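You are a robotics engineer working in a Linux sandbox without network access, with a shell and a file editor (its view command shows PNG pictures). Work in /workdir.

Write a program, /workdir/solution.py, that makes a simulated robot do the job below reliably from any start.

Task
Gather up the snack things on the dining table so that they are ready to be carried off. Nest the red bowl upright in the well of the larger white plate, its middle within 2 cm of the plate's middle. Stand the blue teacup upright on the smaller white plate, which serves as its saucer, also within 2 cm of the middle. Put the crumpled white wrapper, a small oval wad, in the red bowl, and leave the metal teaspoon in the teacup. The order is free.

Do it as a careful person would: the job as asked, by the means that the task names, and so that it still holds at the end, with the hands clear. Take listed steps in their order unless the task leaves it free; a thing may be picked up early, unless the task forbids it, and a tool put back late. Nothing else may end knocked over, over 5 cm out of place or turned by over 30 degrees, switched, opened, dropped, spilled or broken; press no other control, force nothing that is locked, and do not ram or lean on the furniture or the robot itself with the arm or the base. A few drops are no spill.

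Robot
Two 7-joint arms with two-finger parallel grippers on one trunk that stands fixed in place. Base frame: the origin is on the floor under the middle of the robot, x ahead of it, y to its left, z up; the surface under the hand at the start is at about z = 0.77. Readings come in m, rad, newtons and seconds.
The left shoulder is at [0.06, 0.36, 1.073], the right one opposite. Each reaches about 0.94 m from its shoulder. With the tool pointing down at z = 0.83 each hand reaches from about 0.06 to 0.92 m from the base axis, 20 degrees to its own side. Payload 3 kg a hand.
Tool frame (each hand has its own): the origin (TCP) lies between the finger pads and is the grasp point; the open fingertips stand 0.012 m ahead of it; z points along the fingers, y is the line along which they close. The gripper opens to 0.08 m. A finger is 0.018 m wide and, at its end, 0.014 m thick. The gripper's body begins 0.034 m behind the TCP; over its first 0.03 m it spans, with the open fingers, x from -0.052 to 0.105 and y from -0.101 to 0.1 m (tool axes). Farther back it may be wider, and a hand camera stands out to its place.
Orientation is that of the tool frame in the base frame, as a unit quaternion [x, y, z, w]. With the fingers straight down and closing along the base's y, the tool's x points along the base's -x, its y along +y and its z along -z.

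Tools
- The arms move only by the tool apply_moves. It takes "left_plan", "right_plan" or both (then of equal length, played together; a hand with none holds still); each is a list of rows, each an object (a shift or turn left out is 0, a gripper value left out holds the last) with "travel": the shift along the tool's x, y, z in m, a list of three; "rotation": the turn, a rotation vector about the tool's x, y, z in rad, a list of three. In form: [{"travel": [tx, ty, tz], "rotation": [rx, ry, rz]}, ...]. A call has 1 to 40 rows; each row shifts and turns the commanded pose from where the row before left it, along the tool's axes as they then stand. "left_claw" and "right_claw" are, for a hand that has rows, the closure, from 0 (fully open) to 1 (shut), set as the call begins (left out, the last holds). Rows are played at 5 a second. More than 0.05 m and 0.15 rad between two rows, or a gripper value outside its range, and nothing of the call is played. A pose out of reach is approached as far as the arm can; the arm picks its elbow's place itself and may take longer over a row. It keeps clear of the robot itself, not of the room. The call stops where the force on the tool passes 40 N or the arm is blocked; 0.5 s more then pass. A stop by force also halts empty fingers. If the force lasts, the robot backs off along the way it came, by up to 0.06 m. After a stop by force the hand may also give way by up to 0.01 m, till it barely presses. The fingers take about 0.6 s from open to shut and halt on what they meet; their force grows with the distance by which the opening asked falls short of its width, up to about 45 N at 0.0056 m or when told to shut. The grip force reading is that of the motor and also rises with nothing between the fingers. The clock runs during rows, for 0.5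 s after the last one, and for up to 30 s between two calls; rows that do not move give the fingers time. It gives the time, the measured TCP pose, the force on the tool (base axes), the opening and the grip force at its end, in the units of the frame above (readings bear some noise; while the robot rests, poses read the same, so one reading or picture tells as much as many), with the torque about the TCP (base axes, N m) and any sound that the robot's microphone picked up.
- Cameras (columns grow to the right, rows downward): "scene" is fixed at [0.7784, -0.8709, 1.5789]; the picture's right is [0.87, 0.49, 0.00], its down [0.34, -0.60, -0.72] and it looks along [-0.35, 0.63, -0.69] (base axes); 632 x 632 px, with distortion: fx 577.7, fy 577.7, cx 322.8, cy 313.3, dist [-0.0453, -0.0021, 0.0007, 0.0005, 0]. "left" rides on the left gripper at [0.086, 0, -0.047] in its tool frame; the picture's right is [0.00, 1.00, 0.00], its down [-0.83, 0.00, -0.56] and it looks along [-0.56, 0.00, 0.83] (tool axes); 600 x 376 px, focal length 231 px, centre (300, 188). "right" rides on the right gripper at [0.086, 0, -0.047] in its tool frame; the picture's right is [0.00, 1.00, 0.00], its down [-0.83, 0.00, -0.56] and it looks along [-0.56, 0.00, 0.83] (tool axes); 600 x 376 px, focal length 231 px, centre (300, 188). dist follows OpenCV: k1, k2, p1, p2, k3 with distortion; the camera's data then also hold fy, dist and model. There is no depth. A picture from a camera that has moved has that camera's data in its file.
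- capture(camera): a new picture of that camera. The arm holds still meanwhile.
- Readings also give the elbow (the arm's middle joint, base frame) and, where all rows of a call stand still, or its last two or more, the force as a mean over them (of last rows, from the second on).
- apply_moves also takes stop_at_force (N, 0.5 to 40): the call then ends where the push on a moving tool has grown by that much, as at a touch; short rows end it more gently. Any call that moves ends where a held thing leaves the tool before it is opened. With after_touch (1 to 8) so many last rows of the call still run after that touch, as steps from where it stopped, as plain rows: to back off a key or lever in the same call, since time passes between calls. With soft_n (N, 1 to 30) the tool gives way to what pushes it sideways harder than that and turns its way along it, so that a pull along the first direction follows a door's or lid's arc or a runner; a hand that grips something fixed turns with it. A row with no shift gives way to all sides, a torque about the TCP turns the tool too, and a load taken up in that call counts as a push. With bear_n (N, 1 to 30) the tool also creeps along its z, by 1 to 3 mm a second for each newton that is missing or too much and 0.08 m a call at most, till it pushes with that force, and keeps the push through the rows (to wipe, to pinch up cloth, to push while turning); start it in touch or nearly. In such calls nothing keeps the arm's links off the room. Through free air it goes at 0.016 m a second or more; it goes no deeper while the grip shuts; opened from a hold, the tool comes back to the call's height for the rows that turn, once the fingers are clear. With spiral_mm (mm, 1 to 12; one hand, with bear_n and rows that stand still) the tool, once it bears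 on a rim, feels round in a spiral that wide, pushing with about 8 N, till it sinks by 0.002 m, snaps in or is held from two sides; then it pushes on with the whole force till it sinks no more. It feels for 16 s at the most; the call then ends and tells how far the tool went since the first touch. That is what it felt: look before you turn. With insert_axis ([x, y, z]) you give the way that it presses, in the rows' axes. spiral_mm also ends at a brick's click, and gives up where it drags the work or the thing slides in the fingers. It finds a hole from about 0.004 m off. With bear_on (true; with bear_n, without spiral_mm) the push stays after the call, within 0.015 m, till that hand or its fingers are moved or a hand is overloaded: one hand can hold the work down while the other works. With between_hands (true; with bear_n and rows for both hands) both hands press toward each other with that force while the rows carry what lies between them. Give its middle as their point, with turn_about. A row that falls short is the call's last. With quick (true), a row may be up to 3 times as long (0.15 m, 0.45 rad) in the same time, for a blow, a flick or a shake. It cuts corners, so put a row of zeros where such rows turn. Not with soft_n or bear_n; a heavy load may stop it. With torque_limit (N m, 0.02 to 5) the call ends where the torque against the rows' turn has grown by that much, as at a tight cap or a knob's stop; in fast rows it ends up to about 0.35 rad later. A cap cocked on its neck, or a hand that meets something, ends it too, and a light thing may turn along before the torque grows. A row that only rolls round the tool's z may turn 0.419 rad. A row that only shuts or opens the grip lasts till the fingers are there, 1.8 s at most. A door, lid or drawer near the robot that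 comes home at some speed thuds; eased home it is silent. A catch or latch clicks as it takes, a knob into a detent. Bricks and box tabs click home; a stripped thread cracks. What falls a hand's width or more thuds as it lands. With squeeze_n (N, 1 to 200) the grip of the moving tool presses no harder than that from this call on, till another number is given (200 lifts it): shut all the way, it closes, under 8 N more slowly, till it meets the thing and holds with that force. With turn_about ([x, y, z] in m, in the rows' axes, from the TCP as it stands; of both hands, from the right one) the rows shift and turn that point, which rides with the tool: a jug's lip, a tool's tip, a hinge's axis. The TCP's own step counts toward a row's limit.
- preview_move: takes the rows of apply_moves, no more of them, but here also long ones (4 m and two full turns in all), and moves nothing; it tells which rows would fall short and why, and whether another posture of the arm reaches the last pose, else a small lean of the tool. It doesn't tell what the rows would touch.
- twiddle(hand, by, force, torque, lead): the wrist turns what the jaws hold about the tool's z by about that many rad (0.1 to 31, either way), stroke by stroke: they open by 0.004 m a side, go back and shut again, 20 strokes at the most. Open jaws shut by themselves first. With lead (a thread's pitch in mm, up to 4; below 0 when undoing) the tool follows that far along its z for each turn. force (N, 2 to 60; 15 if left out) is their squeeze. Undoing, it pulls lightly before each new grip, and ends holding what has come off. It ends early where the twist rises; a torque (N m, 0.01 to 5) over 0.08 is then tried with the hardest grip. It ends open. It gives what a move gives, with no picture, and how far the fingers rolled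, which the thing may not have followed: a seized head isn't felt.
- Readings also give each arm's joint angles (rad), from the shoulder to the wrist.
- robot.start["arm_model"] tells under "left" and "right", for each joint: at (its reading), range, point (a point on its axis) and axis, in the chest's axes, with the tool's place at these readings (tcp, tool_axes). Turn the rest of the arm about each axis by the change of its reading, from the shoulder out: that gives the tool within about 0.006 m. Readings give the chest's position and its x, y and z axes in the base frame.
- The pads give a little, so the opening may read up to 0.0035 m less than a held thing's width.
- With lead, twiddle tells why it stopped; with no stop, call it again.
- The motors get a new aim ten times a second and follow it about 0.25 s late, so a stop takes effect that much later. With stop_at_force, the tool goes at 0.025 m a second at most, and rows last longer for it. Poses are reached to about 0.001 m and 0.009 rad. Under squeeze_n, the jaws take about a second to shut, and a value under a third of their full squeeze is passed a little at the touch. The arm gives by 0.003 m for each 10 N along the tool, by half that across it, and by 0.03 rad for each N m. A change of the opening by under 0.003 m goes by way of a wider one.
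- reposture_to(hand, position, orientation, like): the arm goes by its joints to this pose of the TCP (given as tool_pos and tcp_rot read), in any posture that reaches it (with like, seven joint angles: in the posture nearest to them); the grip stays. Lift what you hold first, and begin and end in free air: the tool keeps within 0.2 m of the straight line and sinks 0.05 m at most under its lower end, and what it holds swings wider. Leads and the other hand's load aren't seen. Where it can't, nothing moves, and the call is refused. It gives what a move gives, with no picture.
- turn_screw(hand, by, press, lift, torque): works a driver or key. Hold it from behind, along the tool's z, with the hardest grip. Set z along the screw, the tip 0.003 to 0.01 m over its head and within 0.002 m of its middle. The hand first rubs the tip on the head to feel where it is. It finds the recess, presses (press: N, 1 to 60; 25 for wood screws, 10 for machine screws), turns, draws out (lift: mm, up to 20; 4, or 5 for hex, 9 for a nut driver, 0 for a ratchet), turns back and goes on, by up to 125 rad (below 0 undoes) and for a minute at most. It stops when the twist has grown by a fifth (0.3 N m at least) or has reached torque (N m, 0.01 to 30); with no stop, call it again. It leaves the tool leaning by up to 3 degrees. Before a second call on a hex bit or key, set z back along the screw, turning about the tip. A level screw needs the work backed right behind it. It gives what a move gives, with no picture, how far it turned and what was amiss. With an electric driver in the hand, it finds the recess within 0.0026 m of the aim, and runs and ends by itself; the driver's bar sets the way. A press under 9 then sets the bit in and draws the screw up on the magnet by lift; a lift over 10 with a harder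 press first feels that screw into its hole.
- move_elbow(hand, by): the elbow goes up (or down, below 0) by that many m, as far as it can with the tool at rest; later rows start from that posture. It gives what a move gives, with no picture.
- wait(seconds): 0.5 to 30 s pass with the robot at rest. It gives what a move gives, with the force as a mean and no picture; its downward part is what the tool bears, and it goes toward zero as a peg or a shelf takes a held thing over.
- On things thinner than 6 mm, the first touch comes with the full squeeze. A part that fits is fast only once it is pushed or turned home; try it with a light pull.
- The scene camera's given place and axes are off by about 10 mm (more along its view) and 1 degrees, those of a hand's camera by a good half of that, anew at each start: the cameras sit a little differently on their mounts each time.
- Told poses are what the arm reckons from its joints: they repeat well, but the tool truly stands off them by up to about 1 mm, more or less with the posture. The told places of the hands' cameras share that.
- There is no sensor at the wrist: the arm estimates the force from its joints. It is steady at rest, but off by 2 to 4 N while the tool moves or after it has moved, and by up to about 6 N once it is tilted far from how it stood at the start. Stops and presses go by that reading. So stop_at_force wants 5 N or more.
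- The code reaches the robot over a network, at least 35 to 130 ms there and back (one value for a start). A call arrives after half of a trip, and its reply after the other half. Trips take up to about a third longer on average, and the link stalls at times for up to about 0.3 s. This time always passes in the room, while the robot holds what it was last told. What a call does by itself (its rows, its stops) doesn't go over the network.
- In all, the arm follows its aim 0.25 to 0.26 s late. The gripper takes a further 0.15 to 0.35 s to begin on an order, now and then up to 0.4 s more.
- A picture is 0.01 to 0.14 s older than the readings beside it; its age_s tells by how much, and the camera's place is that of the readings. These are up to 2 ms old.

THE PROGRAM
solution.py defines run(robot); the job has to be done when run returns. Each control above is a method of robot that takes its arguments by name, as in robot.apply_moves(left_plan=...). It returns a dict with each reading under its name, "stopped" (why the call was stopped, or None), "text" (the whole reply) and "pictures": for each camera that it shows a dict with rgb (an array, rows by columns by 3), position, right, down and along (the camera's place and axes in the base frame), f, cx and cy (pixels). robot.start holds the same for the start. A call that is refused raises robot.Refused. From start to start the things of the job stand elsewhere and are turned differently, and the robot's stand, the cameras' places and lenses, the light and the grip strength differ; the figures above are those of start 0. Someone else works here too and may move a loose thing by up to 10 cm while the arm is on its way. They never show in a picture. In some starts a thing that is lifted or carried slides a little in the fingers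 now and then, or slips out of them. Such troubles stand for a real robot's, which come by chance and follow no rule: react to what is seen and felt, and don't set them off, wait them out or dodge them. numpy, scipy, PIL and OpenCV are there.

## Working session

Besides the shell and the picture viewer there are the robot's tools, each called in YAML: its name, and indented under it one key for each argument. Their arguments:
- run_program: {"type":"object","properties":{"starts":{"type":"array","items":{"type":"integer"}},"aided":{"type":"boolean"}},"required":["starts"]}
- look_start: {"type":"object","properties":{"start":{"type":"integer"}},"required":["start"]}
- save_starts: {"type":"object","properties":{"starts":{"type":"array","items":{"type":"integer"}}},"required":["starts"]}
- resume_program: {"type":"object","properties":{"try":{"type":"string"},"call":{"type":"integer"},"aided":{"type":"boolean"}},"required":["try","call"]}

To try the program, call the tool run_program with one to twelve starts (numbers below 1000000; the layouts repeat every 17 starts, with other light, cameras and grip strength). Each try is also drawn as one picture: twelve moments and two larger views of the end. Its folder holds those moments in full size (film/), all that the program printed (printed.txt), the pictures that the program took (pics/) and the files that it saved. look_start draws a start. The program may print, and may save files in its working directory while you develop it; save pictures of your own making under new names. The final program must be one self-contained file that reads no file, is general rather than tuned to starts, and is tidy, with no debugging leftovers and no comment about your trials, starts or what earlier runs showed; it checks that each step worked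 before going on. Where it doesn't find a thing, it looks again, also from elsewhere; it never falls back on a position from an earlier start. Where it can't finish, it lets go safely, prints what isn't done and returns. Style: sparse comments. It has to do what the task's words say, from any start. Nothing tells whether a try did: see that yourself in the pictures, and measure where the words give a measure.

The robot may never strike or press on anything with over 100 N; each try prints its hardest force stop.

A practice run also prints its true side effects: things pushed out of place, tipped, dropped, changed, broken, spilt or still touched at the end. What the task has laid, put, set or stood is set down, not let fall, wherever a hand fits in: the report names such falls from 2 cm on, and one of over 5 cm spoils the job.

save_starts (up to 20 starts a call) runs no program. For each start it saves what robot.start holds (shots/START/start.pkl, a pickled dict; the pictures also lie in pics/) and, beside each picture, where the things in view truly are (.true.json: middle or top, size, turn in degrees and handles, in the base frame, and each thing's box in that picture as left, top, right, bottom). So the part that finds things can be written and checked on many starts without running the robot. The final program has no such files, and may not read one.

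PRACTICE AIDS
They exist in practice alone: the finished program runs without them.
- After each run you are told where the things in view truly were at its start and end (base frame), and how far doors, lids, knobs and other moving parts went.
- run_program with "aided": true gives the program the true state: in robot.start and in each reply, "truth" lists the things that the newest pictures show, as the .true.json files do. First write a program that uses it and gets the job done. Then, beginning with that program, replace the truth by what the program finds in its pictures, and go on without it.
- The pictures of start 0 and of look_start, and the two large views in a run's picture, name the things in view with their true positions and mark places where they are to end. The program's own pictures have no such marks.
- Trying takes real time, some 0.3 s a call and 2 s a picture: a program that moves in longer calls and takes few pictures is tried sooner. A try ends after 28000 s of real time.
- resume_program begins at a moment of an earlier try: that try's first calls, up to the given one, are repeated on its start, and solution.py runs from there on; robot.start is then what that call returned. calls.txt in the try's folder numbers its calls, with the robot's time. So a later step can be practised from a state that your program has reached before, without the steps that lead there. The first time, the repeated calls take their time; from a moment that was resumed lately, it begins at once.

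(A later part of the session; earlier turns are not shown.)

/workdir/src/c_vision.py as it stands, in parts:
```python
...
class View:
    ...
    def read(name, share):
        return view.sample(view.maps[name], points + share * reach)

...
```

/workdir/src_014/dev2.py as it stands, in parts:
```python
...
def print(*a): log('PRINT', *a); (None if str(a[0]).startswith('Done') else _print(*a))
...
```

```bash
cd /workdir && cat lg.sh; grep -n "force\|stopped" runs/023_start2013/log.txt | grep -v "stop_at\|force=6" | head; grep -n "stopped" runs/023_start2013/log.txt | cut -c1-260; echo; grep -n -A60 "GRASP wrapper" runs/023_start2023/log.txt | cut -c1-220 | head -90
```

```text
#!/bin/sh
# lg.sh run from-pattern lines
grep -v "capture$" runs/$1/log.txt | grep -v "GONE? .* False 0.[5-9]\|GONE? .* False 1" | grep -m1 -B${4:-0} -A$3 "$2" | sed 's/ (right hand): the force on the tool changed by as much as was asked/ touch/; s/eze_n=200.00 //; s/stopped in //' | cut -c1-170
45:35 57.0 r 22 force=6.00 [0.5247, -0.6148, 0.8246] w 0.0031 41.2 F [0.1, -0.3, -1.2] rel[-10, -42, 22] tilt 2 stopped in row 19 (right hand): the force on the tool changed by as much as was asked  
81:57 87.9 r 23 force=6.00 [0.413, -0.1205, 0.824] w 0.0051 41.4 F [0.7, 0.0, -1.4] rel[-6, -53, 31] tilt 2 stopped in row 21 (right hand): the force on the tool changed by as much as was asked  
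149:97 141.2 r 15 force=6.00 [0.425, -0.2905, 0.7839] w 0.0296 0.1 F [0.4, 0.2, 1.6]  stopped in row 15 (right hand): the force on the tool passed its limit at 40 N (the r  

96:   GRASP wrapper bowl True ([0.0, 0.0, 0.015, 0.0, -10.0, 0.0], 0.5, [0.54, -0.37, 0.79, -6.67, -10.0, -0.0]) 1.1s
97-67 95.5 r 16 _claw=0.00 [0.5219, -0.3709, 0.8696] w 0.0798 0.1 F [-1.4, -1.2, -1.1]    
98-68 capture
99-   GONE? wrapper False 0.88/1.00 shift 5.3 err 1.6 yaw -3 tilt 0 z 0.897
100-69 97.1 r 4  [0.5299, -0.3729, 0.8196] w 0.0798 0.2 F [-0.5, -0.7, -0.4]    
101-70 capture
102-   GONE? wrapper False 0.86/1.00 shift 5.1 err 1.6 yaw -3 tilt 0 z 0.848
103-71 100.9 r 15 force=6.00 [0.5382, -0.372, 0.7858] w 0.0798 0.0 F [-1.7, 2.3, -0.4]    
104-72 104.2 r 3 eze_n=3.00 _claw=0.62 [0.5378, -0.3725, 0.7861] w 0.0547 10.0 F [0.6, -1.2, -0.1]    
105-73 106.2 r 3 eze_n=14.00 _claw=0.40 [0.5373, -0.3731, 0.7862] w 0.0616 0.0 F [-1.5, -0.6, -1.7]  stopped in row 3 (right hand): the held thing left the tool; the commanded pose is no  
106-74 108.3 r 3 eze_n=14.00 _claw=0.32 [0.5382, -0.3727, 0.7861] w 0.0555 10.4 F [-0.7, 0.6, 1.5]    
107-75 109.2 r 6  [0.538, -0.3731, 0.7875] w 0.0616 0.1 F [0.9, -1.5, 0.9] rel[1, -1, 2] tilt 0 stopped in row 2 (right hand): the held thing left the tool; the commanded pose is no  
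108-PRINT wrapper: a move was stopped in row 2 (right hand): the held thing left the tool
109-76 110.8 r 3 eze_n=200.00 _claw=0.06 [0.5381, -0.373, 0.7875] w 0.0752 0.1 F [1.4, -0.4, 0.2]    
110-77 113.0 r 8  [0.5287, -0.3724, 0.8664] w 0.0752 0.0 F [-1.2, -2.4, -1.2]    
111-79 115.0 r 6 _claw=0.00 [0.5429, -0.3728, 0.9735] w 0.0802 0.1 F [1.0, -0.2, 0.1]    
112-80 capture
113-   FIND wrapper 1 True ['0.83/1.0', '0.48/1.0', '0.50/1.0', '0.23/1.0', '0.83/1.0'] [ 0.538 -0.374  0.77 ] -4 0 err 1.0 yaw 1 tilt 0 0.3s
114-   GONE? plate False 0.87/0.44 shift 0.8 err 1.0 yaw 160 tilt 0 z 1.046
115-   GONE? saucer False 0.89/0.79 shift 0.8 err 0.3 yaw 0 tilt 0 z 1.046
116-   GONE? cup False 0.73/0.94 shift 1.2 err 1.2 yaw 2 tilt 0 z 1.046
117-   GONE? bowl False 0.57/0.42 shift 2.1 err 2.2 yaw -2 tilt 0 z 1.046
118-   GONE? spoon False 0.40/0.53 shift 1.4 err 0.5 yaw 2 tilt 0 z 1.046
119-   PLACED? wrapper False 300.4
120:   GRASP wrapper bowl True ([0.0, 0.0, 0.015, 0.0, -10.0, 0.0], 0.5, [0.54, -0.37, 0.79, -3.94, -10.0, 0.0]) 1.1s
121-82 118.5 r 6 _claw=0.00 [0.5233, -0.3742, 0.869] w 0.0802 0.1 F [-0.9, -1.3, -0.2]    
122-83 capture
123-   GONE? wrapper False 0.89/1.00 shift 3.2 err 1.0 yaw 1 tilt 0 z 0.897
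124-84 119.9 r 3  [0.5319, -0.374, 0.8207] w 0.0802 0.0 F [-0.2, -1.0, 0.7]    
125-85 capture
126-   GONE? wrapper False 0.87/1.00 shift 3.0 err 1.0 yaw 1 tilt 0 z 0.847
127-86 123.9 r 16 force=6.00 [0.5377, -0.3745, 0.7859] w 0.0802 0.1 F [-1.8, -0.6, 0.6]    
128-87 126.7 r 3 eze_n=3.00 _claw=0.62 [0.5379, -0.3743, 0.7863] w 0.0551 2.5 F [-0.1, 0.4, -1.9]    
129-88 128.1 r 3 eze_n=14.00 _claw=0.40 [0.5379, -0.3742, 0.7862] w 0.0483 10.5 F [-1.5, -0.5, 1.2]    
130-89 129.0 r 6  [0.5377, -0.3745, 0.7876] w 0.0574 12.1 F [-0.8, -2.4, -2.2] rel[3, -2, 0] tilt 8 stopped in row 2 (right hand): the held thing left the tool; the commanded pose is no  
131-PRINT wrapper: a move was stopped in row 2 (right hand): the held thing left the tool
132-   PLACE None [0.48, -0.3, 0.786, -3.938, -10.0, 0.0] 0.1s
133-91 131.0 r 6  [0.48, -0.2995, 0.8155] w 0.0486 5.1 F [-2.0, -0.4, -0.3] rel[3, -2, -1] tilt 8   
134-92 134.7 r 14 force=6.00 [0.48, -0.2999, 0.7873] w 0.0483 5.2 F [-2.8, -2.3, 0.5] rel[3, -1, 0] tilt 8 stopped in row 14 (right hand): the force on the tool changed by as much as was asked  
135-93 136.3 r 3 eze_n=200.00 _claw=0.22 [0.48, -0.2999, 0.7873] w 0.0623 0.1 F [-2.1, -1.7, -0.2]    
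136-94 138.1 r 6  [0.469, -0.2995, 0.8461] w 0.0623 0.0 F [-1.2, -0.6, -1.3]    
137-95 140.3 r 8  [0.4604, -0.2989, 0.9251] w 0.0623 0.0 F [-2.5, -0.2, -0.9]    
138-97 142.2 r 6 _claw=0.00 [0.4851, -0.2994, 0.9748] w 0.0802 0.1 F [-0.4, -0.6, 0.9]    
139-98 capture
140-   FIND wrapper 1 True ['0.84/1.0', '0.37/0.8', '0.36/0.8', '0.41/1.0', '0.84/1.0'] [ 0.481 -0.3    0.77 ] -3 0 err 2.6 yaw 4 tilt 0 0.3s
141-   GONE? plate False 0.92/0.76 shift 1.0 err 1.0 yaw 160 tilt 0 z 1.047
142-   GONE? saucer False 0.77/0.65 shift 0.8 err 0.3 yaw 0 tilt 0 z 1.047
143-   GONE? cup False 0.68/0.64 shift 0.4 err 1.2 yaw 2 tilt 0 z 1.047
144-   GONE? bowl False 0.90/0.92 shift 1.5 err 2.2 yaw -2 tilt 0 z 1.047
145-   GONE? spoon False 0.47/1.00 shift 1.1 err 0.5 yaw 2 tilt 0 z 1.047
146-   PLACED? wrapper False 210.1
147:   GRASP wrapper bowl True ([0.0, 0.0, 0.014, 0.0, 0.0, 0.0], 0.0, [0.48, -0.3, 0.78, -3.29, 0.0, 0.0]) 0.9s
148-100 145.4 r 5 _claw=0.00 [0.48, -0.3013, 0.8697] w 0.0802 0.1 F [-1.6, -1.1, -0.9]    
149-101 capture
150-   GONE? wrapper False 0.90/1.00 shift 1.0 err 2.6 yaw 4 tilt 0 z 0.913
151-102 147.0 r 4  [0.481, -0.3001, 0.8188] w 0.0802 0.1 F [-2.6, -1.8, 1.2]    
152-103 capture
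153-   GONE? wrapper False 0.89/1.00 shift 1.8 err 2.6 yaw 4 tilt 0 z 0.862
154-104 150.7 r 15 force=6.00 [0.4804, -0.2999, 0.7846] w 0.0802 0.2 F [-2.2, -0.7, 0.2]    
155-105 153.7 r 3 eze_n=3.00 _claw=0.62 [0.4805, -0.2999, 0.7847] w 0.0559 1.6 F [-2.0, -1.8, 0.1]    
156-106 155.1 r 3 eze_n=14.00 _claw=0.39 [0.4805, -0.2999, 0.7846] w 0.0483 30.3 F [-1.9, -2.3, 0.1]    
157-107 155.9 r 6  [0.4804, -0.2999, 0.7848] w 0.0502 4.3 F [-1.0, -0.6, 0.8] rel[2, 1, 0] tilt 0 stopped in row 1 (right hand): the held thing left the tool; the commanded pose is no  
158-PRINT wrapper: a move was stopped in row 1 (right hand): the held thing left the tool
159-   PLACE None [0.48, -0.3, 0.784, -3.291, 0.0, 0.0] 0.1s
160-109 157.2 r 3  [0.4809, -0.301, 0.8038] w 0.0498 0.1 F [-0.3, -1.4, 2.5] rel[-1, 5, 15] tilt 19 stopped in row 3 (right hand): the held thing left the tool; the commanded pose is no  
161-110 158.4 r 3 eze_n=200.00 _claw=0.20 [0.4807, -0.3005, 0.8035] w 0.0638 0.0 F [-2.5, -1.6, 0.1]    
162-111 160.6 r 8  [0.4793, -0.3006, 0.883] w 0.0638 0.0 F [0.6, 1.9, -0.5]    
163-113 162.3 r 5 _claw=0.00 [0.4868, -0.3012, 0.9736] w 0.0798 0.1 F [-0.9, 0.4, -1.0]    
164-114 capture
165-   FIND wrapper 1 True ['0.84/1.0', '0.77/1.0', '0.37/0.8', '0.34/0.8', '0.84/1.0'] [ 0.485 -0.303  0.77 ] -3 0 err 2.1 yaw 2 tilt 0 0.3s
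166-   GONE? plate False 0.92/0.76 shift 1.0 err 1.0 yaw 160 tilt 0 z 1.046
167-   GONE? saucer False 0.76/0.65 shift 0.7 err 0.3 yaw 0 tilt 0 z 1.046
168-   GONE? cup False 0.68/0.61 shift 0.4 err 1.2 yaw 2 tilt 0 z 1.046
169-   GONE? bowl False 0.87/0.89 shift 1.6 err 2.2 yaw -2 tilt 0 z 1.046
170-   GONE? spoon False 0.45/1.00 shift 2.1 err 0.5 yaw 2 tilt 0 z 1.046
171-   PLACED? wrapper False 214.2
172:   GRASP wrapper bowl True ([0.0, 0.0, 0.014, 0.0, 0.0, 0.0], 0.0, [0.48, -0.3, 0.78, -3.1, 0.0, 0.0]) 1.0s
173-116 165.4 r 4 _claw=0.00 [0.4851, -0.3029, 0.8698] w 0.0798 0.1 F [-0.5, -0.6, 1.4]    
174-117 capture
175-   GONE? wrapper False 0.90/1.00 shift 1.8 err 2.1 yaw 2 tilt 0 z 0.913
176-118 166.9 r 4  [0.4845, -0.3027, 0.8182] w 0.0798 0.2 F [-1.2, -0.3, -0.1]    
177-119 capture
178-   GONE? wrapper False 0.88/1.00 shift 2.9 err 2.1 yaw 2 tilt 0 z 0.861
179-120 170.7 r 15 force=6.00 [0.4848, -0.3036, 0.7843] w 0.0798 0.1 F [0.2, -0.4, 1.0]    
180-121 175.1 r 3 eze_n=3.00 _claw=0.62 [0.4848, -0.3036, 0.7843] w 0.0521 4.1 F [-0.4, -0.1, 0.7]    
181-122 176.3 r 3 eze_n=14.00 _claw=0.44 [0.4848, -0.3037, 0.7843] w 0.046 9.2 F [-0.4, 0.2, 0.6]    
182-123 178.1 r 6  [0.4848, -0.304, 0.8127] w 0.046 9.7 F [0.6, -0.2, -1.1] rel[2, 0, -1] tilt 0   
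183-   PLACE bowl [0.413, -0.101, 0.82, 0.0, 0.0, 0.0] 0.1s
184-125 capture
185-126 180.4 r 6  [0.4746, -0.2097, 0.857] w 0.046 9.5 F [-2.4, -1.8, -1.1] rel[2, 1, -1] tilt 1   
```

View /workdir/runs/023_start2023/film.png

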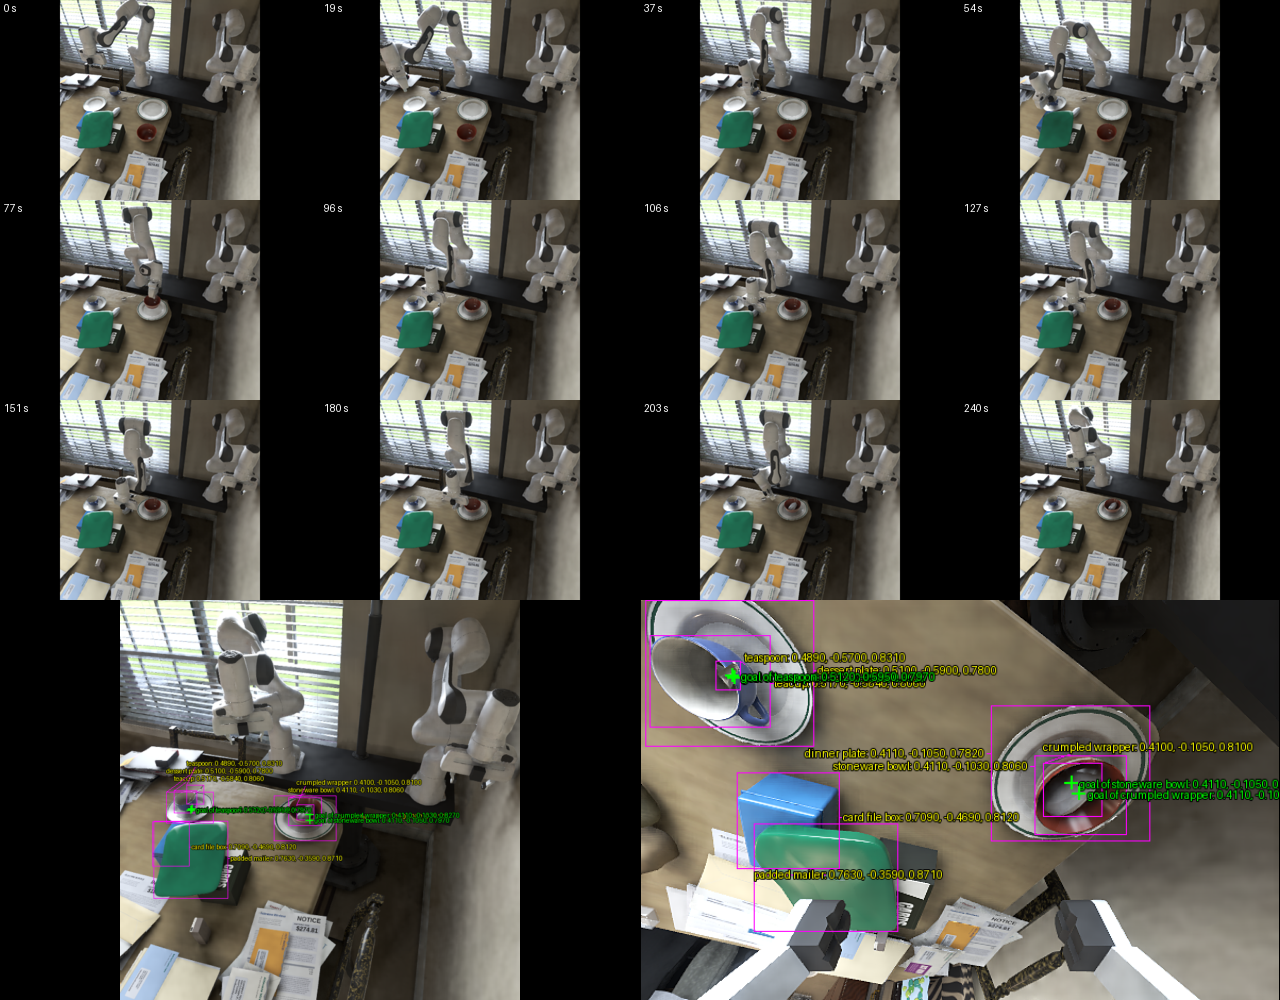

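```bash
cd /workdir && cat wg.py; for r in 021 022 023; do python3 wg.py $r | cut -c1-230; done
```

```text
import re,sys,glob
for f in sorted(sum([glob.glob(f'runs/{a}*/log.txt') for a in sys.argv[1:]],[])):
    L=open(f).read().split('\n'); out=None
    for i,l in enumerate(L):
        if 'eze_n=3.00' in l:
            if out: print(out)
            g=[x for x in L[:i] if 'GRASP wrapper' in x][-1]; fi=[x for x in L[:i] if 'FIND wrapper' in x and 'True' in x][-1]
            out=f.split('/')[1][1:].replace('_start','/')+' '+re.search(r'err.*tilt \d+',fi).group(0).replace('err ','e').replace(' yaw ',' y').replace(' tilt ',' t')+' z'+re.search(r'0\.(\d+)\] w',l).group(1)
        m=re.match(r'\d+ .* w 0\.0(\d+) ([\d.]+) F \S+ \S+ \S+ (rel\[.*\] tilt \d+)?',l)
        if out and m:
            if 'eze_n=200' in l or ('claw' in l and 'eze' not in l): print(out); out=None; continue
            out+=' |%s %s %s'%(m.group(1)[:2],m.group(2),(m.group(3) or '').replace('rel','').replace(', ',',').replace(' tilt ','t'))
            if 'left the tool' in l: print(out+' LOST'); out=None
21/1014 e0.4 y3 t0 z7828 |55 1.9  |48 6.6  |48 6.5 [1,0,-3]t1 |48 6.3 [0,1,-2]t0 |48 6.7 [0,2,-3]t1 |48 5.9 [-1,-1,-1]t6
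21/1031 e1.0 y1 t0 z7834 |56 1.5  |50 5.0  |50 5.1 [0,0,-2]t0 |50 4.7 [1,0,-2]t0 |50 4.0 [0,1,-2]t0 |50 4.4 [0,1,-2]t0
21/1034 e2.0 y-177 t0 z7832 |55 1.8  |49 5.8  |49 5.8 [-4,-1,-3]t1 |49 6.0 [-4,-1,-1]t3 |51 0.1 [-24,2,58]t23 LOST
21/1034 e8.5 y-179 t23 z7996 |59 1.7  |55 0.4  LOST
21/1038 e3.0 y-176 t0 z7837 |55 1.8  |49 6.4  |49 5.9 [-2,-1,-1]t0 |49 5.5 [-2,-1,-2]t0 |49 5.4 [-2,-1,-1]t0 |49 5.8 [-2,-1,-1]t1
21/1048 e0.1 y1 t0 z7839 |57 1.0  LOST
21/1068 e4.6 y-177 t0 z7818 |56 0.6  |51 4.9  |51 4.6 [-5,-1,-4]t1 |51 4.6 [-5,0,-4]t0 |51 4.5 [-5,0,-4]t1 |51 4.3 [-5,0,-4]t1
21/1069 e1.2 y-175 t0 z7853 |57 0.9  |51 8.8  |50 6.1 [-1,-2,0]t0 |50 5.7 [-2,-2,-1]t1 |50 6.3 [-3,-3,0]t0 |50 6.5 [-3,-3,0]t1
21/1070 e1.7 y4 t0 z7849 |52 3.4  |47 7.4  |47 7.7 [-1,1,-1]t0 |47 6.9 [-1,1,-1]t11 |47 7.0 [-1,1,0]t12 |47 7.8 [-1,1,0]t12
21/29 e2.5 y1 t0 z7851 |55 2.3  |49 5.7  |49 5.8 [-1,1,0]t1 |49 5.2 [0,0,0]t1 |49 5.8 [-1,1,-1]t1 |49 5.3 [-1,0,-1]t1
22/2000 e2.2 y2 t0 z7833 |55 1.6  |49 5.7  |49 5.6 [2,1,-2]t0 |49 5.6 [2,1,-2]t0 |49 5.7 [2,1,-2]t0 |49 5.1 [2,0,-2]t0
22/2001 e1.3 y1 t0 z7845 |55 2.1  |50 5.4  |50 4.8 [-1,1,-1]t0 |50 5.0 [0,0,-2]t0 |50 5.0 [-1,0,-1]t0 |50 4.6 [0,1,-1]t0
22/2002 e2.6 y-177 t0 z7862 |55 1.1  |49 6.4  |49 5.1 [-3,-1,1]t0 |49 5.5 [-2,-1,1]t0 |48 0.1 [8,4,51]t157 LOST
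22/2003 e2.1 y-177 t0 z784 |55 2.7  |49 5.9  |49 5.8 [-2,0,-1]t0 |49 6.1 [-2,-1,-2]t0 |49 6.2 [-2,-1,-1]t0 |49 6.1 [-2,-1,-2]t0
22/2004 e3.2 y-176 t0 z7854 |54 3.3  |49 8.1  |49 7.2 [-3,2,0]t0 |48 6.8 [-2,1,0]t1 |48 5.8 [-2,2,0]t0 |48 6.8 [-2,2,0]t0
22/2005 e2.3 y2 t0 z7844 |53 5.1  |48 6.0  |48 7.2 [-1,0,-1]t0 |45 0.0 [24,19,72]t0 LOST
22/2005 e2.3 y-0 t0 z7827 |54 0.5  |63 0.0  LOST
22/2005 e1.5 y2 t0 z7828 |53 4.1  |48 6.7  |47 6.6 [1,1,-3]t0 |47 7.6 [1,0,-2]t0 |47 7.1 [1,-1,-3]t1 |47 7.3 [1,0,-3]t0
22/2006 e1.2 y1 t0 z7852 |55 1.5  |49 6.5  |49 6.5 [0,0,0]t0 |49 6.2 [1,0,0]t0 |49 6.2 [1,0,0]t1 |47 0.0 [10,3,36]t48 LOST
22/2007 e2.8 y-176 t0 z7842 |55 2.0  |49 6.0  |49 5.8 [-3,-1,-1]t0 |49 5.8 [-3,-1,-1]t0 |49 5.6 [-4,-2,-1]t0 |49 5.6 [-4,-1,-1]t1
22/2008 e0.3 y-0 t0 z7847 |54 2.1  |48 5.2  |48 5.1 [-12,0,2]t0 |48 5.0 [-12,1,2]t24 |48 5.2 [-11,1,2]t23 |48 5.3 [-10,0,2]t17
22/2009 e0.4 y-176 t0 z786 |55 3.3  |50 8.3  |50 7.8 [-18,4,8]t1 |50 7.7 [-18,4,8]t1 |49 8.2 [-18,4,8]t1
22/2009 e1.7 y-176 t0 z783 |55 1.1  |49 5.0  |49 4.9 [-1,-1,-2]t0 |49 5.3 [-1,-1,-2]t0 |49 5.2 [-2,-1,-2]t0 |49 5.5 [0,-1,-3]t0
22/2010 e1.8 y-0 t0 z7842 |54 4.7  |49 4.7  |48 5.7 [0,1,-1]t0 |48 6.0 [0,1,-1]t1 |48 6.3 [0,1,-1]t0 |48 6.9 [0,1,-2]t0
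22/2011 e1.5 y178 t0 z786 |53 3.3  |47 6.5  |47 6.7 [-7,1,4]t1 |47 6.0 [-7,0,4]t12 |47 6.3 [-7,0,3]t12 |47 6.2 [-7,0,3]t12
23/2012 e1.7 y-177 t0 z7848 |53 4.1  |48 6.1  |48 6.5 [-2,-1,-1]t0 |48 6.7 [-1,-1,-1]t0 |48 6.2 [-1,-1,-1]t0 |48 6.6 [-2,-1,-1]t0
23/2013 e1.9 y180 t0 z7835 |55 1.8  |49 5.8  |49 5.8 [-1,1,-2]t0 |49 5.9 [-1,1,-2]t1 |49 4.8 [-1,1,-2]t0 |49 5.3 [0,2,-2]t0
23/2014 e3.4 y2 t0 z7849 |55 2.1  |49 6.0  |49 5.5 [-3,0,0]t0 |49 5.9 [-3,-1,0]t0 |49 6.2 [-3,-1,-1]t0 |49 5.7 [-2,0,-1]t1
23/2015 e1.3 y3 t0 z7843 |55 1.3  |49 5.2  LOST
23/2016 e2.8 y1 t0 z7838 |55 2.5  |49 5.4  |49 5.5 [3,0,-2]t0 |49 5.5 [3,1,-2]t0 |49 5.9 [3,0,-2]t0 |49 5.7 [3,1,-1]t0
23/2017 e1.8 y2 t0 z7831 |54 2.2  |48 5.6  |48 5.5 [-1,1,-2]t0 |48 6.0 [-2,0,-1]t3 |48 5.4 [-2,0,-2]t3 |48 5.2 [-2,-1,-1]t3
23/2018 e1.1 y1 t0 z7858 |56 2.4  |51 4.0  |51 4.4 [0,0,1]t1 |51 4.6 [0,0,0]t1 |51 4.2 [0,0,1]t1 |51 4.6 [0,1,1]t1
23/2019 e4.1 y-177 t0 z7837 |55 2.5  |49 6.2  |49 5.3 [-3,-1,-2]t0 |49 5.4 [-4,-1,-3]t1 |49 4.8 [-3,0,-1]t3 |48 0.0 [-3,6,10]t63 LOST
23/2020 e2.2 y-178 t0 z7831 |55 1.9  |50 5.2  |50 4.8 [-3,-1,-3]t0 |50 5.4 [-3,0,-2]t0 |50 5.4 [-3,-1,-3]t0 |50 4.5 [-3,-1,-3]t0
23/2021 e2.9 y-177 t0 z7867 |54 5.8  |49 6.6  |49 6.4 [-2,0,1]t0 |49 7.1 [-2,1,2]t1 |49 7.1 [-2,0,1]t1 |49 6.4 [-3,1,1]t0
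23/2022 e1.4 y4 t0 z7834 |55 2.3  |49 5.8  |49 5.6 [1,1,-2]t0 |49 5.3 [1,1,-2]t0 |49 5.3 [1,0,-2]t0 |49 5.7 [1,0,-2]t0
23/2023 e1.6 y-3 t0 z7861 |54 10.0  |61 0.0  LOST
23/2023 e1.0 y1 t0 z7863 |55 2.5  |48 10.5  |57 12.1 [3,-2,0]t8 LOST
23/2023 e2.6 y4 t0 z7847 |55 1.6  |48 30.3  |50 4.3 [2,1,0]t0 LOST
23/2023 e2.1 y2 t0 z7843 |52 4.1  |46 9.2  |46 9.7 [2,0,-1]t0 |46 9.5 [2,1,-1]t1 |46 8.7 [2,1,-1]t1 |46 9.3 [2,1,-1]t1
```

```bash
cd /workdir && ./lg.sh 023_start2013 "GRASP spoon" 30 | cut -c1-200; echo; ./lg.sh 023_start2019 "GRASP spoon" 60 | cut -c1-200
```

```text
   GRASP spoon cup True ([-0.027, 0.0, 0.016, 180.0, 15.0, 0.0], 0.0, [0.42, -0.29, 0.78, 12.65, 15.0, 0.0]) 0.2s
93 135.5 r 7 _claw=0.62 [0.4471, -0.2856, 0.8671] w 0.0296 0.0 F [-0.1, -0.5, 0.0]    
95 137.1 r 4  [0.433, -0.29, 0.8182] w 0.0296 0.0 F [1.1, 0.4, 0.5]    
97 141.2 r 15 force=6.00 [0.425, -0.2905, 0.7839] w 0.0296 0.1 F [0.4, 0.2, 1.6]  row 15 (right hand): the force on the tool passed its limit at 40 N (the r  
98 142.3 r 2  [0.4251, -0.2905, 0.785] w 0.0296 0.0 F [0.1, 0.1, 0.2]    
99 143.9 r 3 _claw=1.00 [0.4251, -0.2906, 0.785] w 0.0065 40.9 F [0.0, 0.0, 0.2]    
100 145.8 r 6  [0.4302, -0.2896, 0.8119] w 0.0065 41.4 F [-0.1, 0.5, -0.3] rel[25, 0, 15] tilt 0   
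   PLACE cup [0.605, -0.583, 0.86, 15.0, -25.0, 0.0] 0.0s
103 149.7 r 14  [0.6066, -0.5225, 0.8816] w 0.0065 40.9 F [-0.8, 1.3, -0.2] rel[26, 0, 15] tilt 1   
105 151.6 r 5  [0.6368, -0.5745, 0.876] w 0.0065 41.5 F [0.5, 0.4, -0.4] rel[25, 0, 15] tilt 1   
107 154.2 r 8  [0.6047, -0.5836, 0.8759] w 0.0065 40.9 F [2.1, 0.0, 0.8] rel[25, 0, 15] tilt 39   
108 157.0 r 11 force=6.00 [0.6061, -0.5828, 0.8596] w 0.0065 40.4 F [1.5, 1.1, 1.5] rel[24, 0, 15] tilt 40   
110 158.8 r 3 _claw=0.69 [0.606, -0.5827, 0.8597] w 0.0245 0.1 F [1.5, 0.9, 1.6]    
111 160.7 r 6  [0.5818, -0.5892, 0.9136] w 0.0245 0.0 F [0.8, 0.7, 0.8]    
113 163.3 r 9 _claw=0.00 [0.5945, -0.5866, 1.0223] w 0.0799 0.0 F [-0.4, -0.2, -0.1]    
   FIND cup 1 True ['0.90/1.0', '0.16/1.0', '0.15/1.0', '0.13/1.0', '0.90/1.0'] [ 0.557 -0.595  0.774] 90 0 err 1.6 yaw -3 tilt 0 0.3s
   NESTED spoon 0.43/1.0
   PLACED? spoon True 37.6
116 165.3 r 2 _claw=0.00 [0.5616, -0.5923, 0.9945] w 0.0799 0.0 F [2.3, 1.5, -0.6]    
   FIND cup 1 True ['0.90/1.0', '0.17/1.0', '0.15/1.0', '0.15/1.0', '0.90/1.0'] [ 0.557 -0.596  0.774] 90 0 err 0.8 yaw -3 tilt 0 0.3s
   FIND saucer 1 True ['0.92/1.0', '0.12/0.7', '0.11/0.7', '0.08/0.9', '0.92/1.0'] [ 0.559 -0.589  0.769] 0 0 err 0.8 yaw 0 tilt 0 0.2s
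   PLACED? cup True 6.6
119 169.7 r 13 _claw=0.00 [0.4673, -0.0827, 0.9916] w 0.0799 0.0 F [-0.1, -0.3, -0.1]    
   FIND bowl 1 True ['0.84/1.0', '0.10/0.8', '0.09/0.9', '0.07/0.9', '0.84/1.0'] [ 0.462 -0.085  0.774] 0 0 err 0.3 yaw -7 tilt 0 0.3s
   FIND plate 1 True ['0.93/1.0', '0.93/1.0', '0.08/0.7', '0.02/0.6', '0.93/1.0'] [ 0.464 -0.091  0.769] 0 0 err 0.6 yaw 78 tilt 0 0.2s
   PLACED? bowl True 6.9
122 171.7 r 2 _claw=0.00 [0.4632, -0.0897, 0.9909] w 0.0799 0.1 F [1.0, 1.4, 0.4]    
   FIND bowl 1 True ['0.85/1.0', '0.10/0.8', '0.10/1.0', '0.10/0.7', '0.86/1.0'] [ 0.462 -0.084  0.774] 0 0 err 0.6 yaw -7 tilt 0 0.3s
   NESTED wrapper 0.50/0.8
   PLACED? wrapper True 4.3
125 176.1 r 13 _claw=0.00 [0.5911, -0.5872, 1.0221] w 0.0799 0.1 F [-0.1, 0.8, -0.1]    

   GRASP spoon cup True ([-0.03, 0.0, 0.014, 0.0, 0.0, 0.0], 0.5, [0.37, -0.26, 0.78, 14.28, 0.0, 0.0]) 0.2s
93 128.2 r 6 _claw=0.62 [0.37, -0.255, 0.8691] w 0.0296 0.0 F [1.3, -1.8, -1.2]    
95 129.7 r 4  [0.3703, -0.2551, 0.819] w 0.0296 0.1 F [1.2, -1.2, -0.8]    
97 133.4 r 15 force=6.00 [0.3705, -0.2547, 0.7834] w 0.0296 0.1 F [0.6, -0.8, -1.6]    
98 134.9 r 3 _claw=1.00 [0.3706, -0.2548, 0.7834] w 0.0068 34.6 F [0.9, -1.1, -1.7]    
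99 136.7 r 6  [0.3701, -0.255, 0.8115] w 0.0068 33.6 F [0.7, -0.9, -2.4] rel[-31, -1, 7] tilt 3   
   PLACE cup [0.51, -0.561, 0.862, 15.0, 40.0, 0.0] 0.0s
102 139.9 r 16  [0.4985, -0.4793, 0.8661] w 0.0 26.6 F [0.8, -1.3, -1.1] rel[10, 127, 90] tilt 18 row 12 (right hand): the held thing left the tool; the commanded pose is
PRINT spoon: a move was row 12 (right hand): the held thing left the tool
103 141.5 r 3 _claw=0.78 [0.4986, -0.479, 0.8658] w 0.018 0.0 F [-0.1, -0.8, -1.0]    
104 143.6 r 8  [0.4977, -0.4796, 0.946] w 0.018 0.0 F [1.4, -1.6, -2.8]    
106 145.0 r 4 _claw=0.00 [0.4949, -0.4708, 0.9806] w 0.08 0.2 F [1.2, -1.6, 0.0]    
   FIND spoon 1 True ['0.72/1.0', '0.30/1.0', '0.17/0.7', '0.04/0.3', '0.11/0.8'] [ 0.454 -0.359  0.77 ] 7 0 err 1.7 yaw -1 tilt 18 0.6s
109 147.4 r 5 _claw=0.00 [0.4203, -0.3384, 0.982] w 0.08 0.0 F [1.1, -1.7, -1.7]    
   FIND spoon 2 True ['0.58/2.0', '0.58/2.0', '0.30/1.3', '0.14/1.0', '0.58/2.0'] [ 0.454 -0.359  0.77 ] 7 0 err 2.2 yaw -1 tilt 18 1.1s
   PLACED? spoon False 216.7
   GRASP spoon cup True ([-0.028, 0.0, 0.015, 0.0, -10.0, 0.0], 0.5, [0.43, -0.36, 0.79, 6.88, -10.0, 0.0]) 0.2s
112 151.2 r 8 _claw=0.62 [0.4109, -0.3636, 0.8689] w 0.0304 0.1 F [2.4, -1.4, -0.3]    
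   GONE? spoon False 0.43/1.00 shift 1.2 err 2.2 yaw -1 tilt 18 z 0.892
114 152.9 r 3  [0.4204, -0.3636, 0.82] w 0.0304 0.2 F [0.1, -1.9, -2.5]    
   GONE? spoon False 0.40/1.00 shift 1.7 err 2.2 yaw -1 tilt 18 z 0.844
116 156.7 r 16 force=6.00 [0.426, -0.3627, 0.7851] w 0.0304 0.0 F [1.6, -0.7, -1.9]    
117 158.3 r 3 _claw=1.00 [0.4259, -0.3627, 0.785] w 0.0064 33.8 F [1.8, -0.8, -2.1]    
118 160.0 r 6  [0.4225, -0.3635, 0.8124] w 0.0064 34.1 F [1.1, -3.1, -1.5] rel[-28, 1, 13] tilt 18   
   PLACE cup [0.511, -0.547, 0.862, 0.0, 30.0, 0.0] 0.0s
121 162.4 r 8  [0.4786, -0.4871, 0.8829] w 0.0064 34.1 F [0.0, -1.9, -2.3] rel[-28, 1, 13] tilt 18   
123 164.1 r 5  [0.4789, -0.5469, 0.877] w 0.0064 34.4 F [1.4, -1.3, -1.6] rel[-28, 1, 13] tilt 18   
125 166.3 r 8  [0.5112, -0.5472, 0.8766] w 0.0064 34.1 F [0.9, -2.3, -1.5] rel[-28, 1, 13] tilt 45   
126 169.1 r 11 force=6.00 [0.5112, -0.547, 0.8622] w 0.0064 33.7 F [1.6, -1.8, 0.2] rel[-28, 1, 13] tilt 45   
128 170.6 r 3 _claw=0.70 [0.5112, -0.547, 0.8622] w 0.0244 0.1 F [1.7, -1.7, 0.7]    
129 172.3 r 6  [0.5412, -0.5475, 0.9141] w 0.0244 0.0 F [0.4, -1.1, -1.9]    
131 173.9 r 4 _claw=0.00 [0.5331, -0.5465, 1.0244] w 0.08 0.1 F [1.6, -1.1, -1.8]    
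   FIND cup 1 True ['0.80/0.9', '0.16/1.0', '0.19/1.0', '0.16/0.8', '0.82/0.9'] [ 0.561 -0.545  0.775] 75 0 err 1.8 yaw 1 tilt 0 0.4s
   NESTED spoon 0.49/1.0
   PLACED? spoon True 39.3
134 175.7 r 2 _claw=0.00 [0.5672, -0.542, 0.9963] w 0.08 0.0 F [0.4, -1.7, -1.5]    
   FIND cup 1 True ['0.88/1.0', '0.22/1.0', '0.17/0.8', '0.10/0.9', '0.86/1.0'] [ 0.562 -0.546  0.775] 75 0 err 0.7 yaw 1 tilt 0 0.3s
   FIND saucer 1 True ['0.95/0.9', '0.23/0.6', '0.19/0.4', '0.12/0.4', '0.95/0.9'] [ 0.559 -0.54   0.77 ] 0 0 err 0.7 yaw 0 tilt 0 0.1s
   PLACED? cup True 6.8
137 179.7 r 13 _claw=0.00 [0.4573, -0.0177, 0.9926] w 0.08 0.1 F [1.2, -1.0, -2.5]    
   FIND bowl 1 True ['0.88/1.0', '0.88/1.0', '0.11/1.0', '0.12/0.8', '0.88/1.0'] [ 0.452 -0.018  0.775] 0 0 err 0.5 yaw -7 tilt 0 0.3s
   FIND plate 1 True ['0.98/1.0', '0.06/0.7', '0.03/0.6', '0.02/0.6', '0.98/1.0'] [ 0.456 -0.023  0.77 ] 0 0 err 0.7 yaw -23 tilt 0 0.2s
   PLACED? bowl True 6.3
140 181.4 r 2 _claw=0.00 [0.4644, -0.019, 0.9953] w 0.08 0.0 F [2.3, -1.1, -2.3]    
   FIND bowl 1 True ['0.88/1.0', '0.88/1.0', '0.11/1.0', '0.12/0.9', '0.88/1.0'] [ 0.453 -0.018  0.775] 0 0 err 0.4 yaw -7 tilt 0 0.3s
   NESTED wrapper 0.43/0.9
   PLACED? wrapper True 4.3
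143 185.4 r 13 _claw=0.00 [0.5351, -0.5472, 1.0219] w 0.08 0.1 F [1.4, 0.4, -0.9]    
   FIND cup 1 True ['0.82/0.9', '0.22/1.0', '0.19/1.0', '0.17/0.8', '0.83/0.9'] [ 0.561 -0.546  0.775] 75 0 err 1.5 yaw 1 tilt 0 0.4s
   NESTED spoon 0.51/1.0
   PLACED? spoon True 39.7
145 188.4 r 8 _claw=0.00 [0.4, -0.3195, 1.0997] w 0.08 0.0 F [1.5, -0.6, -0.7]    
147 189.6 r 2 _claw=0.00 [0.4006, -0.3199, 1.1003] w 0.08 0.0 F [1.2, -0.4, -1.4]    
PRINT Done: cup on the saucer
PRINT Done: bowl on the plate
PRINT Done: wrapper in the bowl
PRINT Done: spoon in the cup
```

```bash
cd /workdir && awk 'NR>=124 && NR<=176' src/c_vision.py; cat src/a_head.py src/b_shapes.py src/c_vision.py src/d_arm.py src/e_plan.py src/f_scene.py src/g_job.py > /tmp/final.py; awk '{ if (length>130) c++ } END {print c, "lines >130"}' /tmp/final.py; awk '{ if (length>m) m=length } END {print m}' /tmp/final.py; python3 -m pyflakes /tmp/final.py 2>&1 | head; python3 - <<'E'
import ast,re,collections
src=open('/tmp/final.py').read(); t=ast.parse(src)
names=set()
for n in ast.walk(t):
    if isinstance(n,(ast.FunctionDef,ast.ClassDef)): names.add(n.name)
for n in t.body:
    if isinstance(n,ast.Assign):
        for x in n.targets:
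            if isinstance(x,ast.Name): names.add(x.id)
for n in ast.walk(t):
    if isinstance(n,ast.Attribute) and isinstance(n.ctx,ast.Store): names.add(n.attr)
for n in sorted(names):
    c=len(re.findall(r'\b'+n+r'\b',src))
    if c<2: print('unused',n)
for n in ast.walk(t):
    if isinstance(n,ast.FunctionDef):
        used={x.id for x in ast.walk(n) if isinstance(x,ast.Name) and isinstance(x.ctx,ast.Load)}
        for a in n.args.args:
            if a.arg not in used and a.arg!='self': print('arg',n.name,a.arg)
        for x in ast.walk(n):
            if isinstance(x,ast.Name) and isinstance(x.ctx,ast.Store) and x.id not in used and x.id!='_': print('var',n.name,x.id)
E
```

```text
        for index in np.flatnonzero(shown)[np.argsort(-depth[shown])]:
            radius = int(0.0045 * self.focal[0] / depth[index] + 1)
            cv2.circle(image, (int(pixels[index, 0]), int(pixels[index, 1])), radius, float(depth[index]), -1)
        return np.where(self.covered > 0, 0, image).astype(np.float32)


# ---------------------------------------------------------------- finding things

LOOK = {"plate": "pale", "saucer": "pale", "bowl": "red", "cup": "blue", "wrapper": "paper", "spoon": "busy"}
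SPOON_OUTLINE = np.vstack([np.c_[SPOON_X, SPOON_HALF_WIDTH, SPOON_TOP], np.c_[SPOON_X, np.negative(SPOON_HALF_WIDTH), SPOON_TOP][::-1]])[::-1]
CUP_BODY = SURFACE["cup"][np.hypot(*SURFACE["cup"][:, :2].T) < 0.0418]
BOWL_BODY = np.vstack([SURFACE["bowl"], circle(0.0655, 0.063, 72)])
CUP_HANDLE = resampled([(0.050, 0, 0.055), (0.060, 0, 0.055), (0.066, 0, 0.046), (0.060, 0, 0.031), (0.048, 0, 0.024)], 0.004)


def border(loop, eye, count):
    """Points along a loop that runs anticlockwise as the eye sees it, with their outward normals."""
    loop = np.vstack([loop, loop[:1]])
    points = resampled(loop, np.linalg.norm(np.diff(loop, axis=0), axis=1).sum() / count)[:-1]
    return points, unit(np.cross(np.roll(points, -1, axis=0) - np.roll(points, 1, axis=0), eye - points))


def silhouette(view, cloud, count):
    cloud = cloud[view.depth(cloud) > 0.005]
    if len(cloud) < 3:
        return np.zeros((0, 3)), np.zeros((0, 3))
    hull = cv2.convexHull(view.project(cloud).astype(np.float32), clockwise=True, returnPoints=False)
    return border(cloud[hull[:, 0]], view.eye, count)


def edges(view, name, pose):
    """The edges that a thing shows: (kind, weight, points, outward normals)."""
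    if name in RING:
        ring = circle(*RING[name], 72)
        return [("line", 1.0, apply(pose, ring), unit(ring * (1, 1, 0)) @ pose[:3, :3].T),
                ("pale", 0.5, *border(apply(pose, circle(*PROFILE[name][-1], 72)), view.eye, 72))]
    if name == "spoon":
        points, normals = border(apply(pose, SPOON_OUTLINE), view.eye, 90)
        scoop = (points - pose[:3, 3]) @ pose[:3, 0] > 0.024
        return [("scoop", 1.5, points[scoop], normals[scoop]), ("stem", 1.0, points[~scoop], normals[~scoop])]
    if name == "cup":
        rim = apply(pose, circle(0.042, 0.0615, 60))
        body, outward = silhouette(view, apply(pose, CUP_BODY), 60)
        wide = cKDTree(view.project(rim)).query(view.project(body))[0] > 4
        wide &= (body - pose[:3, 3]) @ pose[:3, 2] < 0.05
        points, normals = border(rim, view.eye, 60)
        near = np.sum(unit(view.eye - points) * unit(points - rim.mean(axis=0)), axis=1) > 0.25
        return [("blue", 1.0, points[near], -normals[near]), ("blue", 1.0, body[wide], outward[wide]),
                ("rim", 0.8, points[~near], normals[~near])]
    if name == "bowl":
        return [("red", 1.0, *silhouette(view, apply(pose, BOWL_BODY), 72))]
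    points, normals = silhouette(view, apply(pose, SURFACE[name]), 72)
    return [("paper", 1.0, points, normals), ("step", 0.4, points, normals)]
12 lines >130
142
python3.13: No module named pyflakes
unused run
```

```bash
cd /workdir && cat ed.py; for f in a_head b_shapes c_vision d_arm e_plan f_scene g_job; do awk -v f=$f '{ if (length>125) print f":"NR": "$0 }' src/$f.py; done
```

```text
def sub(f,a,b):
    f='/workdir/src/'+f; s=open(f).read(); assert s.count(a)==1,(f,a,s.count(a)); open(f,'w').write(s.replace(a,b))
def between(f,a,b,new):
    f='/workdir/src/'+f; s=open(f).read(); assert s.count(a)==1,(f,a,s.count(a)); i=s.index(a); j=s.index(b,i+1); open(f,'w').write(s[:i]+new+s[j:])
b_shapes:48:         handle = resampled([(0.042, 0, 0.053), (0.060, 0, 0.056), (0.069, 0, 0.046), (0.062, 0, 0.029), (0.036, 0, 0.018)], step)
c_vision:66:             "bare": ramp(warm, 0.1, 0.18) * ramp(warm, 0.6, 0.5) * ramp(abs(green - 0.05), 0.09, 0.06) * ramp(light, -1.0, -0.7),
c_vision:77:             return self.mask([apply(things[name], circle(*(radius or PROFILE[name][-1]), 36)) for name in names if name in things])
c_vision:81:         plates = cv2.dilate(self.mask([apply(things[name], SURFACE[name]) for name in RING if name in things]), np.ones((5, 5), np.uint8))
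c_vision:82:         self.maps["paper"] = np.where(plates > discs(["bowl"]), bluer * (1 - discs(["cup"], (0.115, 0.015))), self.maps["pale"])
c_vision:133: SPOON_OUTLINE = np.vstack([np.c_[SPOON_X, SPOON_HALF_WIDTH, SPOON_TOP], np.c_[SPOON_X, np.negative(SPOON_HALF_WIDTH), SPOON_TOP][::-1]])[::-1]
c_vision:136: CUP_HANDLE = resampled([(0.050, 0, 0.055), (0.060, 0, 0.055), (0.066, 0, 0.046), (0.060, 0, 0.031), (0.048, 0, 0.024)], 0.004)
c_vision:197:         return np.maximum(np.maximum(read(kind, -1) - read(kind, 1), (read(kind, -2.5) - read(kind, 1.5)) * read("pale", 1)), 0)
c_vision:232:             total += weight * evidence(view, kind, points @ turns + moves[:, None, :3, 3], normals @ turns, slack).sum(axis=1)
c_vision:276:     sharp = view.sample(1 - view.covered, points) * (np.linalg.norm(points - view.eye, axis=-1) < 1.8 * (view.eye[2] - floor))
c_vision:311:         rests = [frame((0, 0, 0.034), yaw, pitch) @ frame((0, 0, -WRAPPER_HALF[2])) for yaw in range(0, 180, 15) for pitch in (-30, 0, 30)]
c_vision:355:             found = [fitted([sight], name, pose, [0.005, 0.005, 0.006, 0, 0, 0]) for pose in candidates(view, name, TABLE_Z, 2)]
c_vision:425:             clear = np.maximum(clear, outline * np.maximum(view.maps["ground"], view.maps[LOOK[name] if name in VESSELS else "pale"]))
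c_vision:439:             index = np.nonzero(solid & ~ndimage.binary_erosion(solid, border_value=1) | solid & (self.heights == self.heights[-1]))
e_plan:47:         yield Grasp("spoon", pinch(x, flip, pitch), opening, 0.5 * (flip == 0) + abs(x + 0.03) / 0.03 + (0.03 - opening) / 0.02)
e_plan:48:     for x, flip, pitch, skew in itertools.product((0.005, -0.01, -0.025), (0, 180), (0, 15, -17, 30, 42), (0, 25, -25, 45, -45)):
e_plan:65:                 yield abs(pitch) / 20 + (height - 0.046) / 0.008, foot @ frame((0, 0, height), 0, pitch) @ frame((0, 0, -WRAPPER_HALF[2]))
e_plan:100:         return min(box_gap(HAND_BOXES, pose, self.near(backed(pose, 0.1), 0.25)), lowest(HAND_BOXES, pose) - self.table + 0.008)
f_scene:104:             leaning = fitted(sights, name, leaning.pose, [shift, shift, 1.5 * shift, 25 * shift, 20 * shift, 12 * shift], leaning.pose)
f_scene:116:         rough = [fitted([sight], name, self.settled(name, pose) if name in RIDERS else pose, level_spread(name, 0.005), rounds=4)
f_scene:195:                 yield from ((cost + apart(pose, thing) / 0.15 + abs(yaw) / 90, pose @ frame(yaw=yaw)) for yaw in (0, 45, -45, 90, -90))
g_job:59:         others = self.scene.obstacles([name, HOLDER.get(name) if name in self.scene.inside else None, *self.scene.group(name)])
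g_job:128:         return all(scene.off_centre(name) < CENTRED and not scene.is_gone(view, name) and not scene.is_gone(view, HOLDER[name])
g_job:147:         return cheapest([(grasp.cost + effort(self.arm.pose, thing @ grasp.pose), grasp) for grasp in choices], tightness, 12)
g_job:161:         rests = resting_poses(name, scene.things[holder]) if holder else sorted(scene.free_poses(name), key=lambda pair: pair[0])[:150]
g_job:162:         return cheapest([(cost + effort(start, rest @ grasp.hold), rest @ grasp.hold) for cost, rest in rests], tightness, count)
g_job:167:             place = place @ np.linalg.inv(grasp.hold) @ frame(SPOON_TIP, 0, -SPOON_DIP) @ frame(-1.1 * SPOON_TIP) @ grasp.hold
g_job:197:             tightness = sum(crowding(others.path_gap([pose, over], self.arm.opening, self.load), gap) for others, gap in wanted)
g_job:211:             self.arm.move(*self.scene.obstacles().route(self.arm.pose, goal, max(self.arm.opening, opening), None), opening=opening)
g_job:320:         near = [vessel for vessel in VESSELS if name in RIDERS and vessel not in aside and self.scene.is_near(name, vessel, within)]
```

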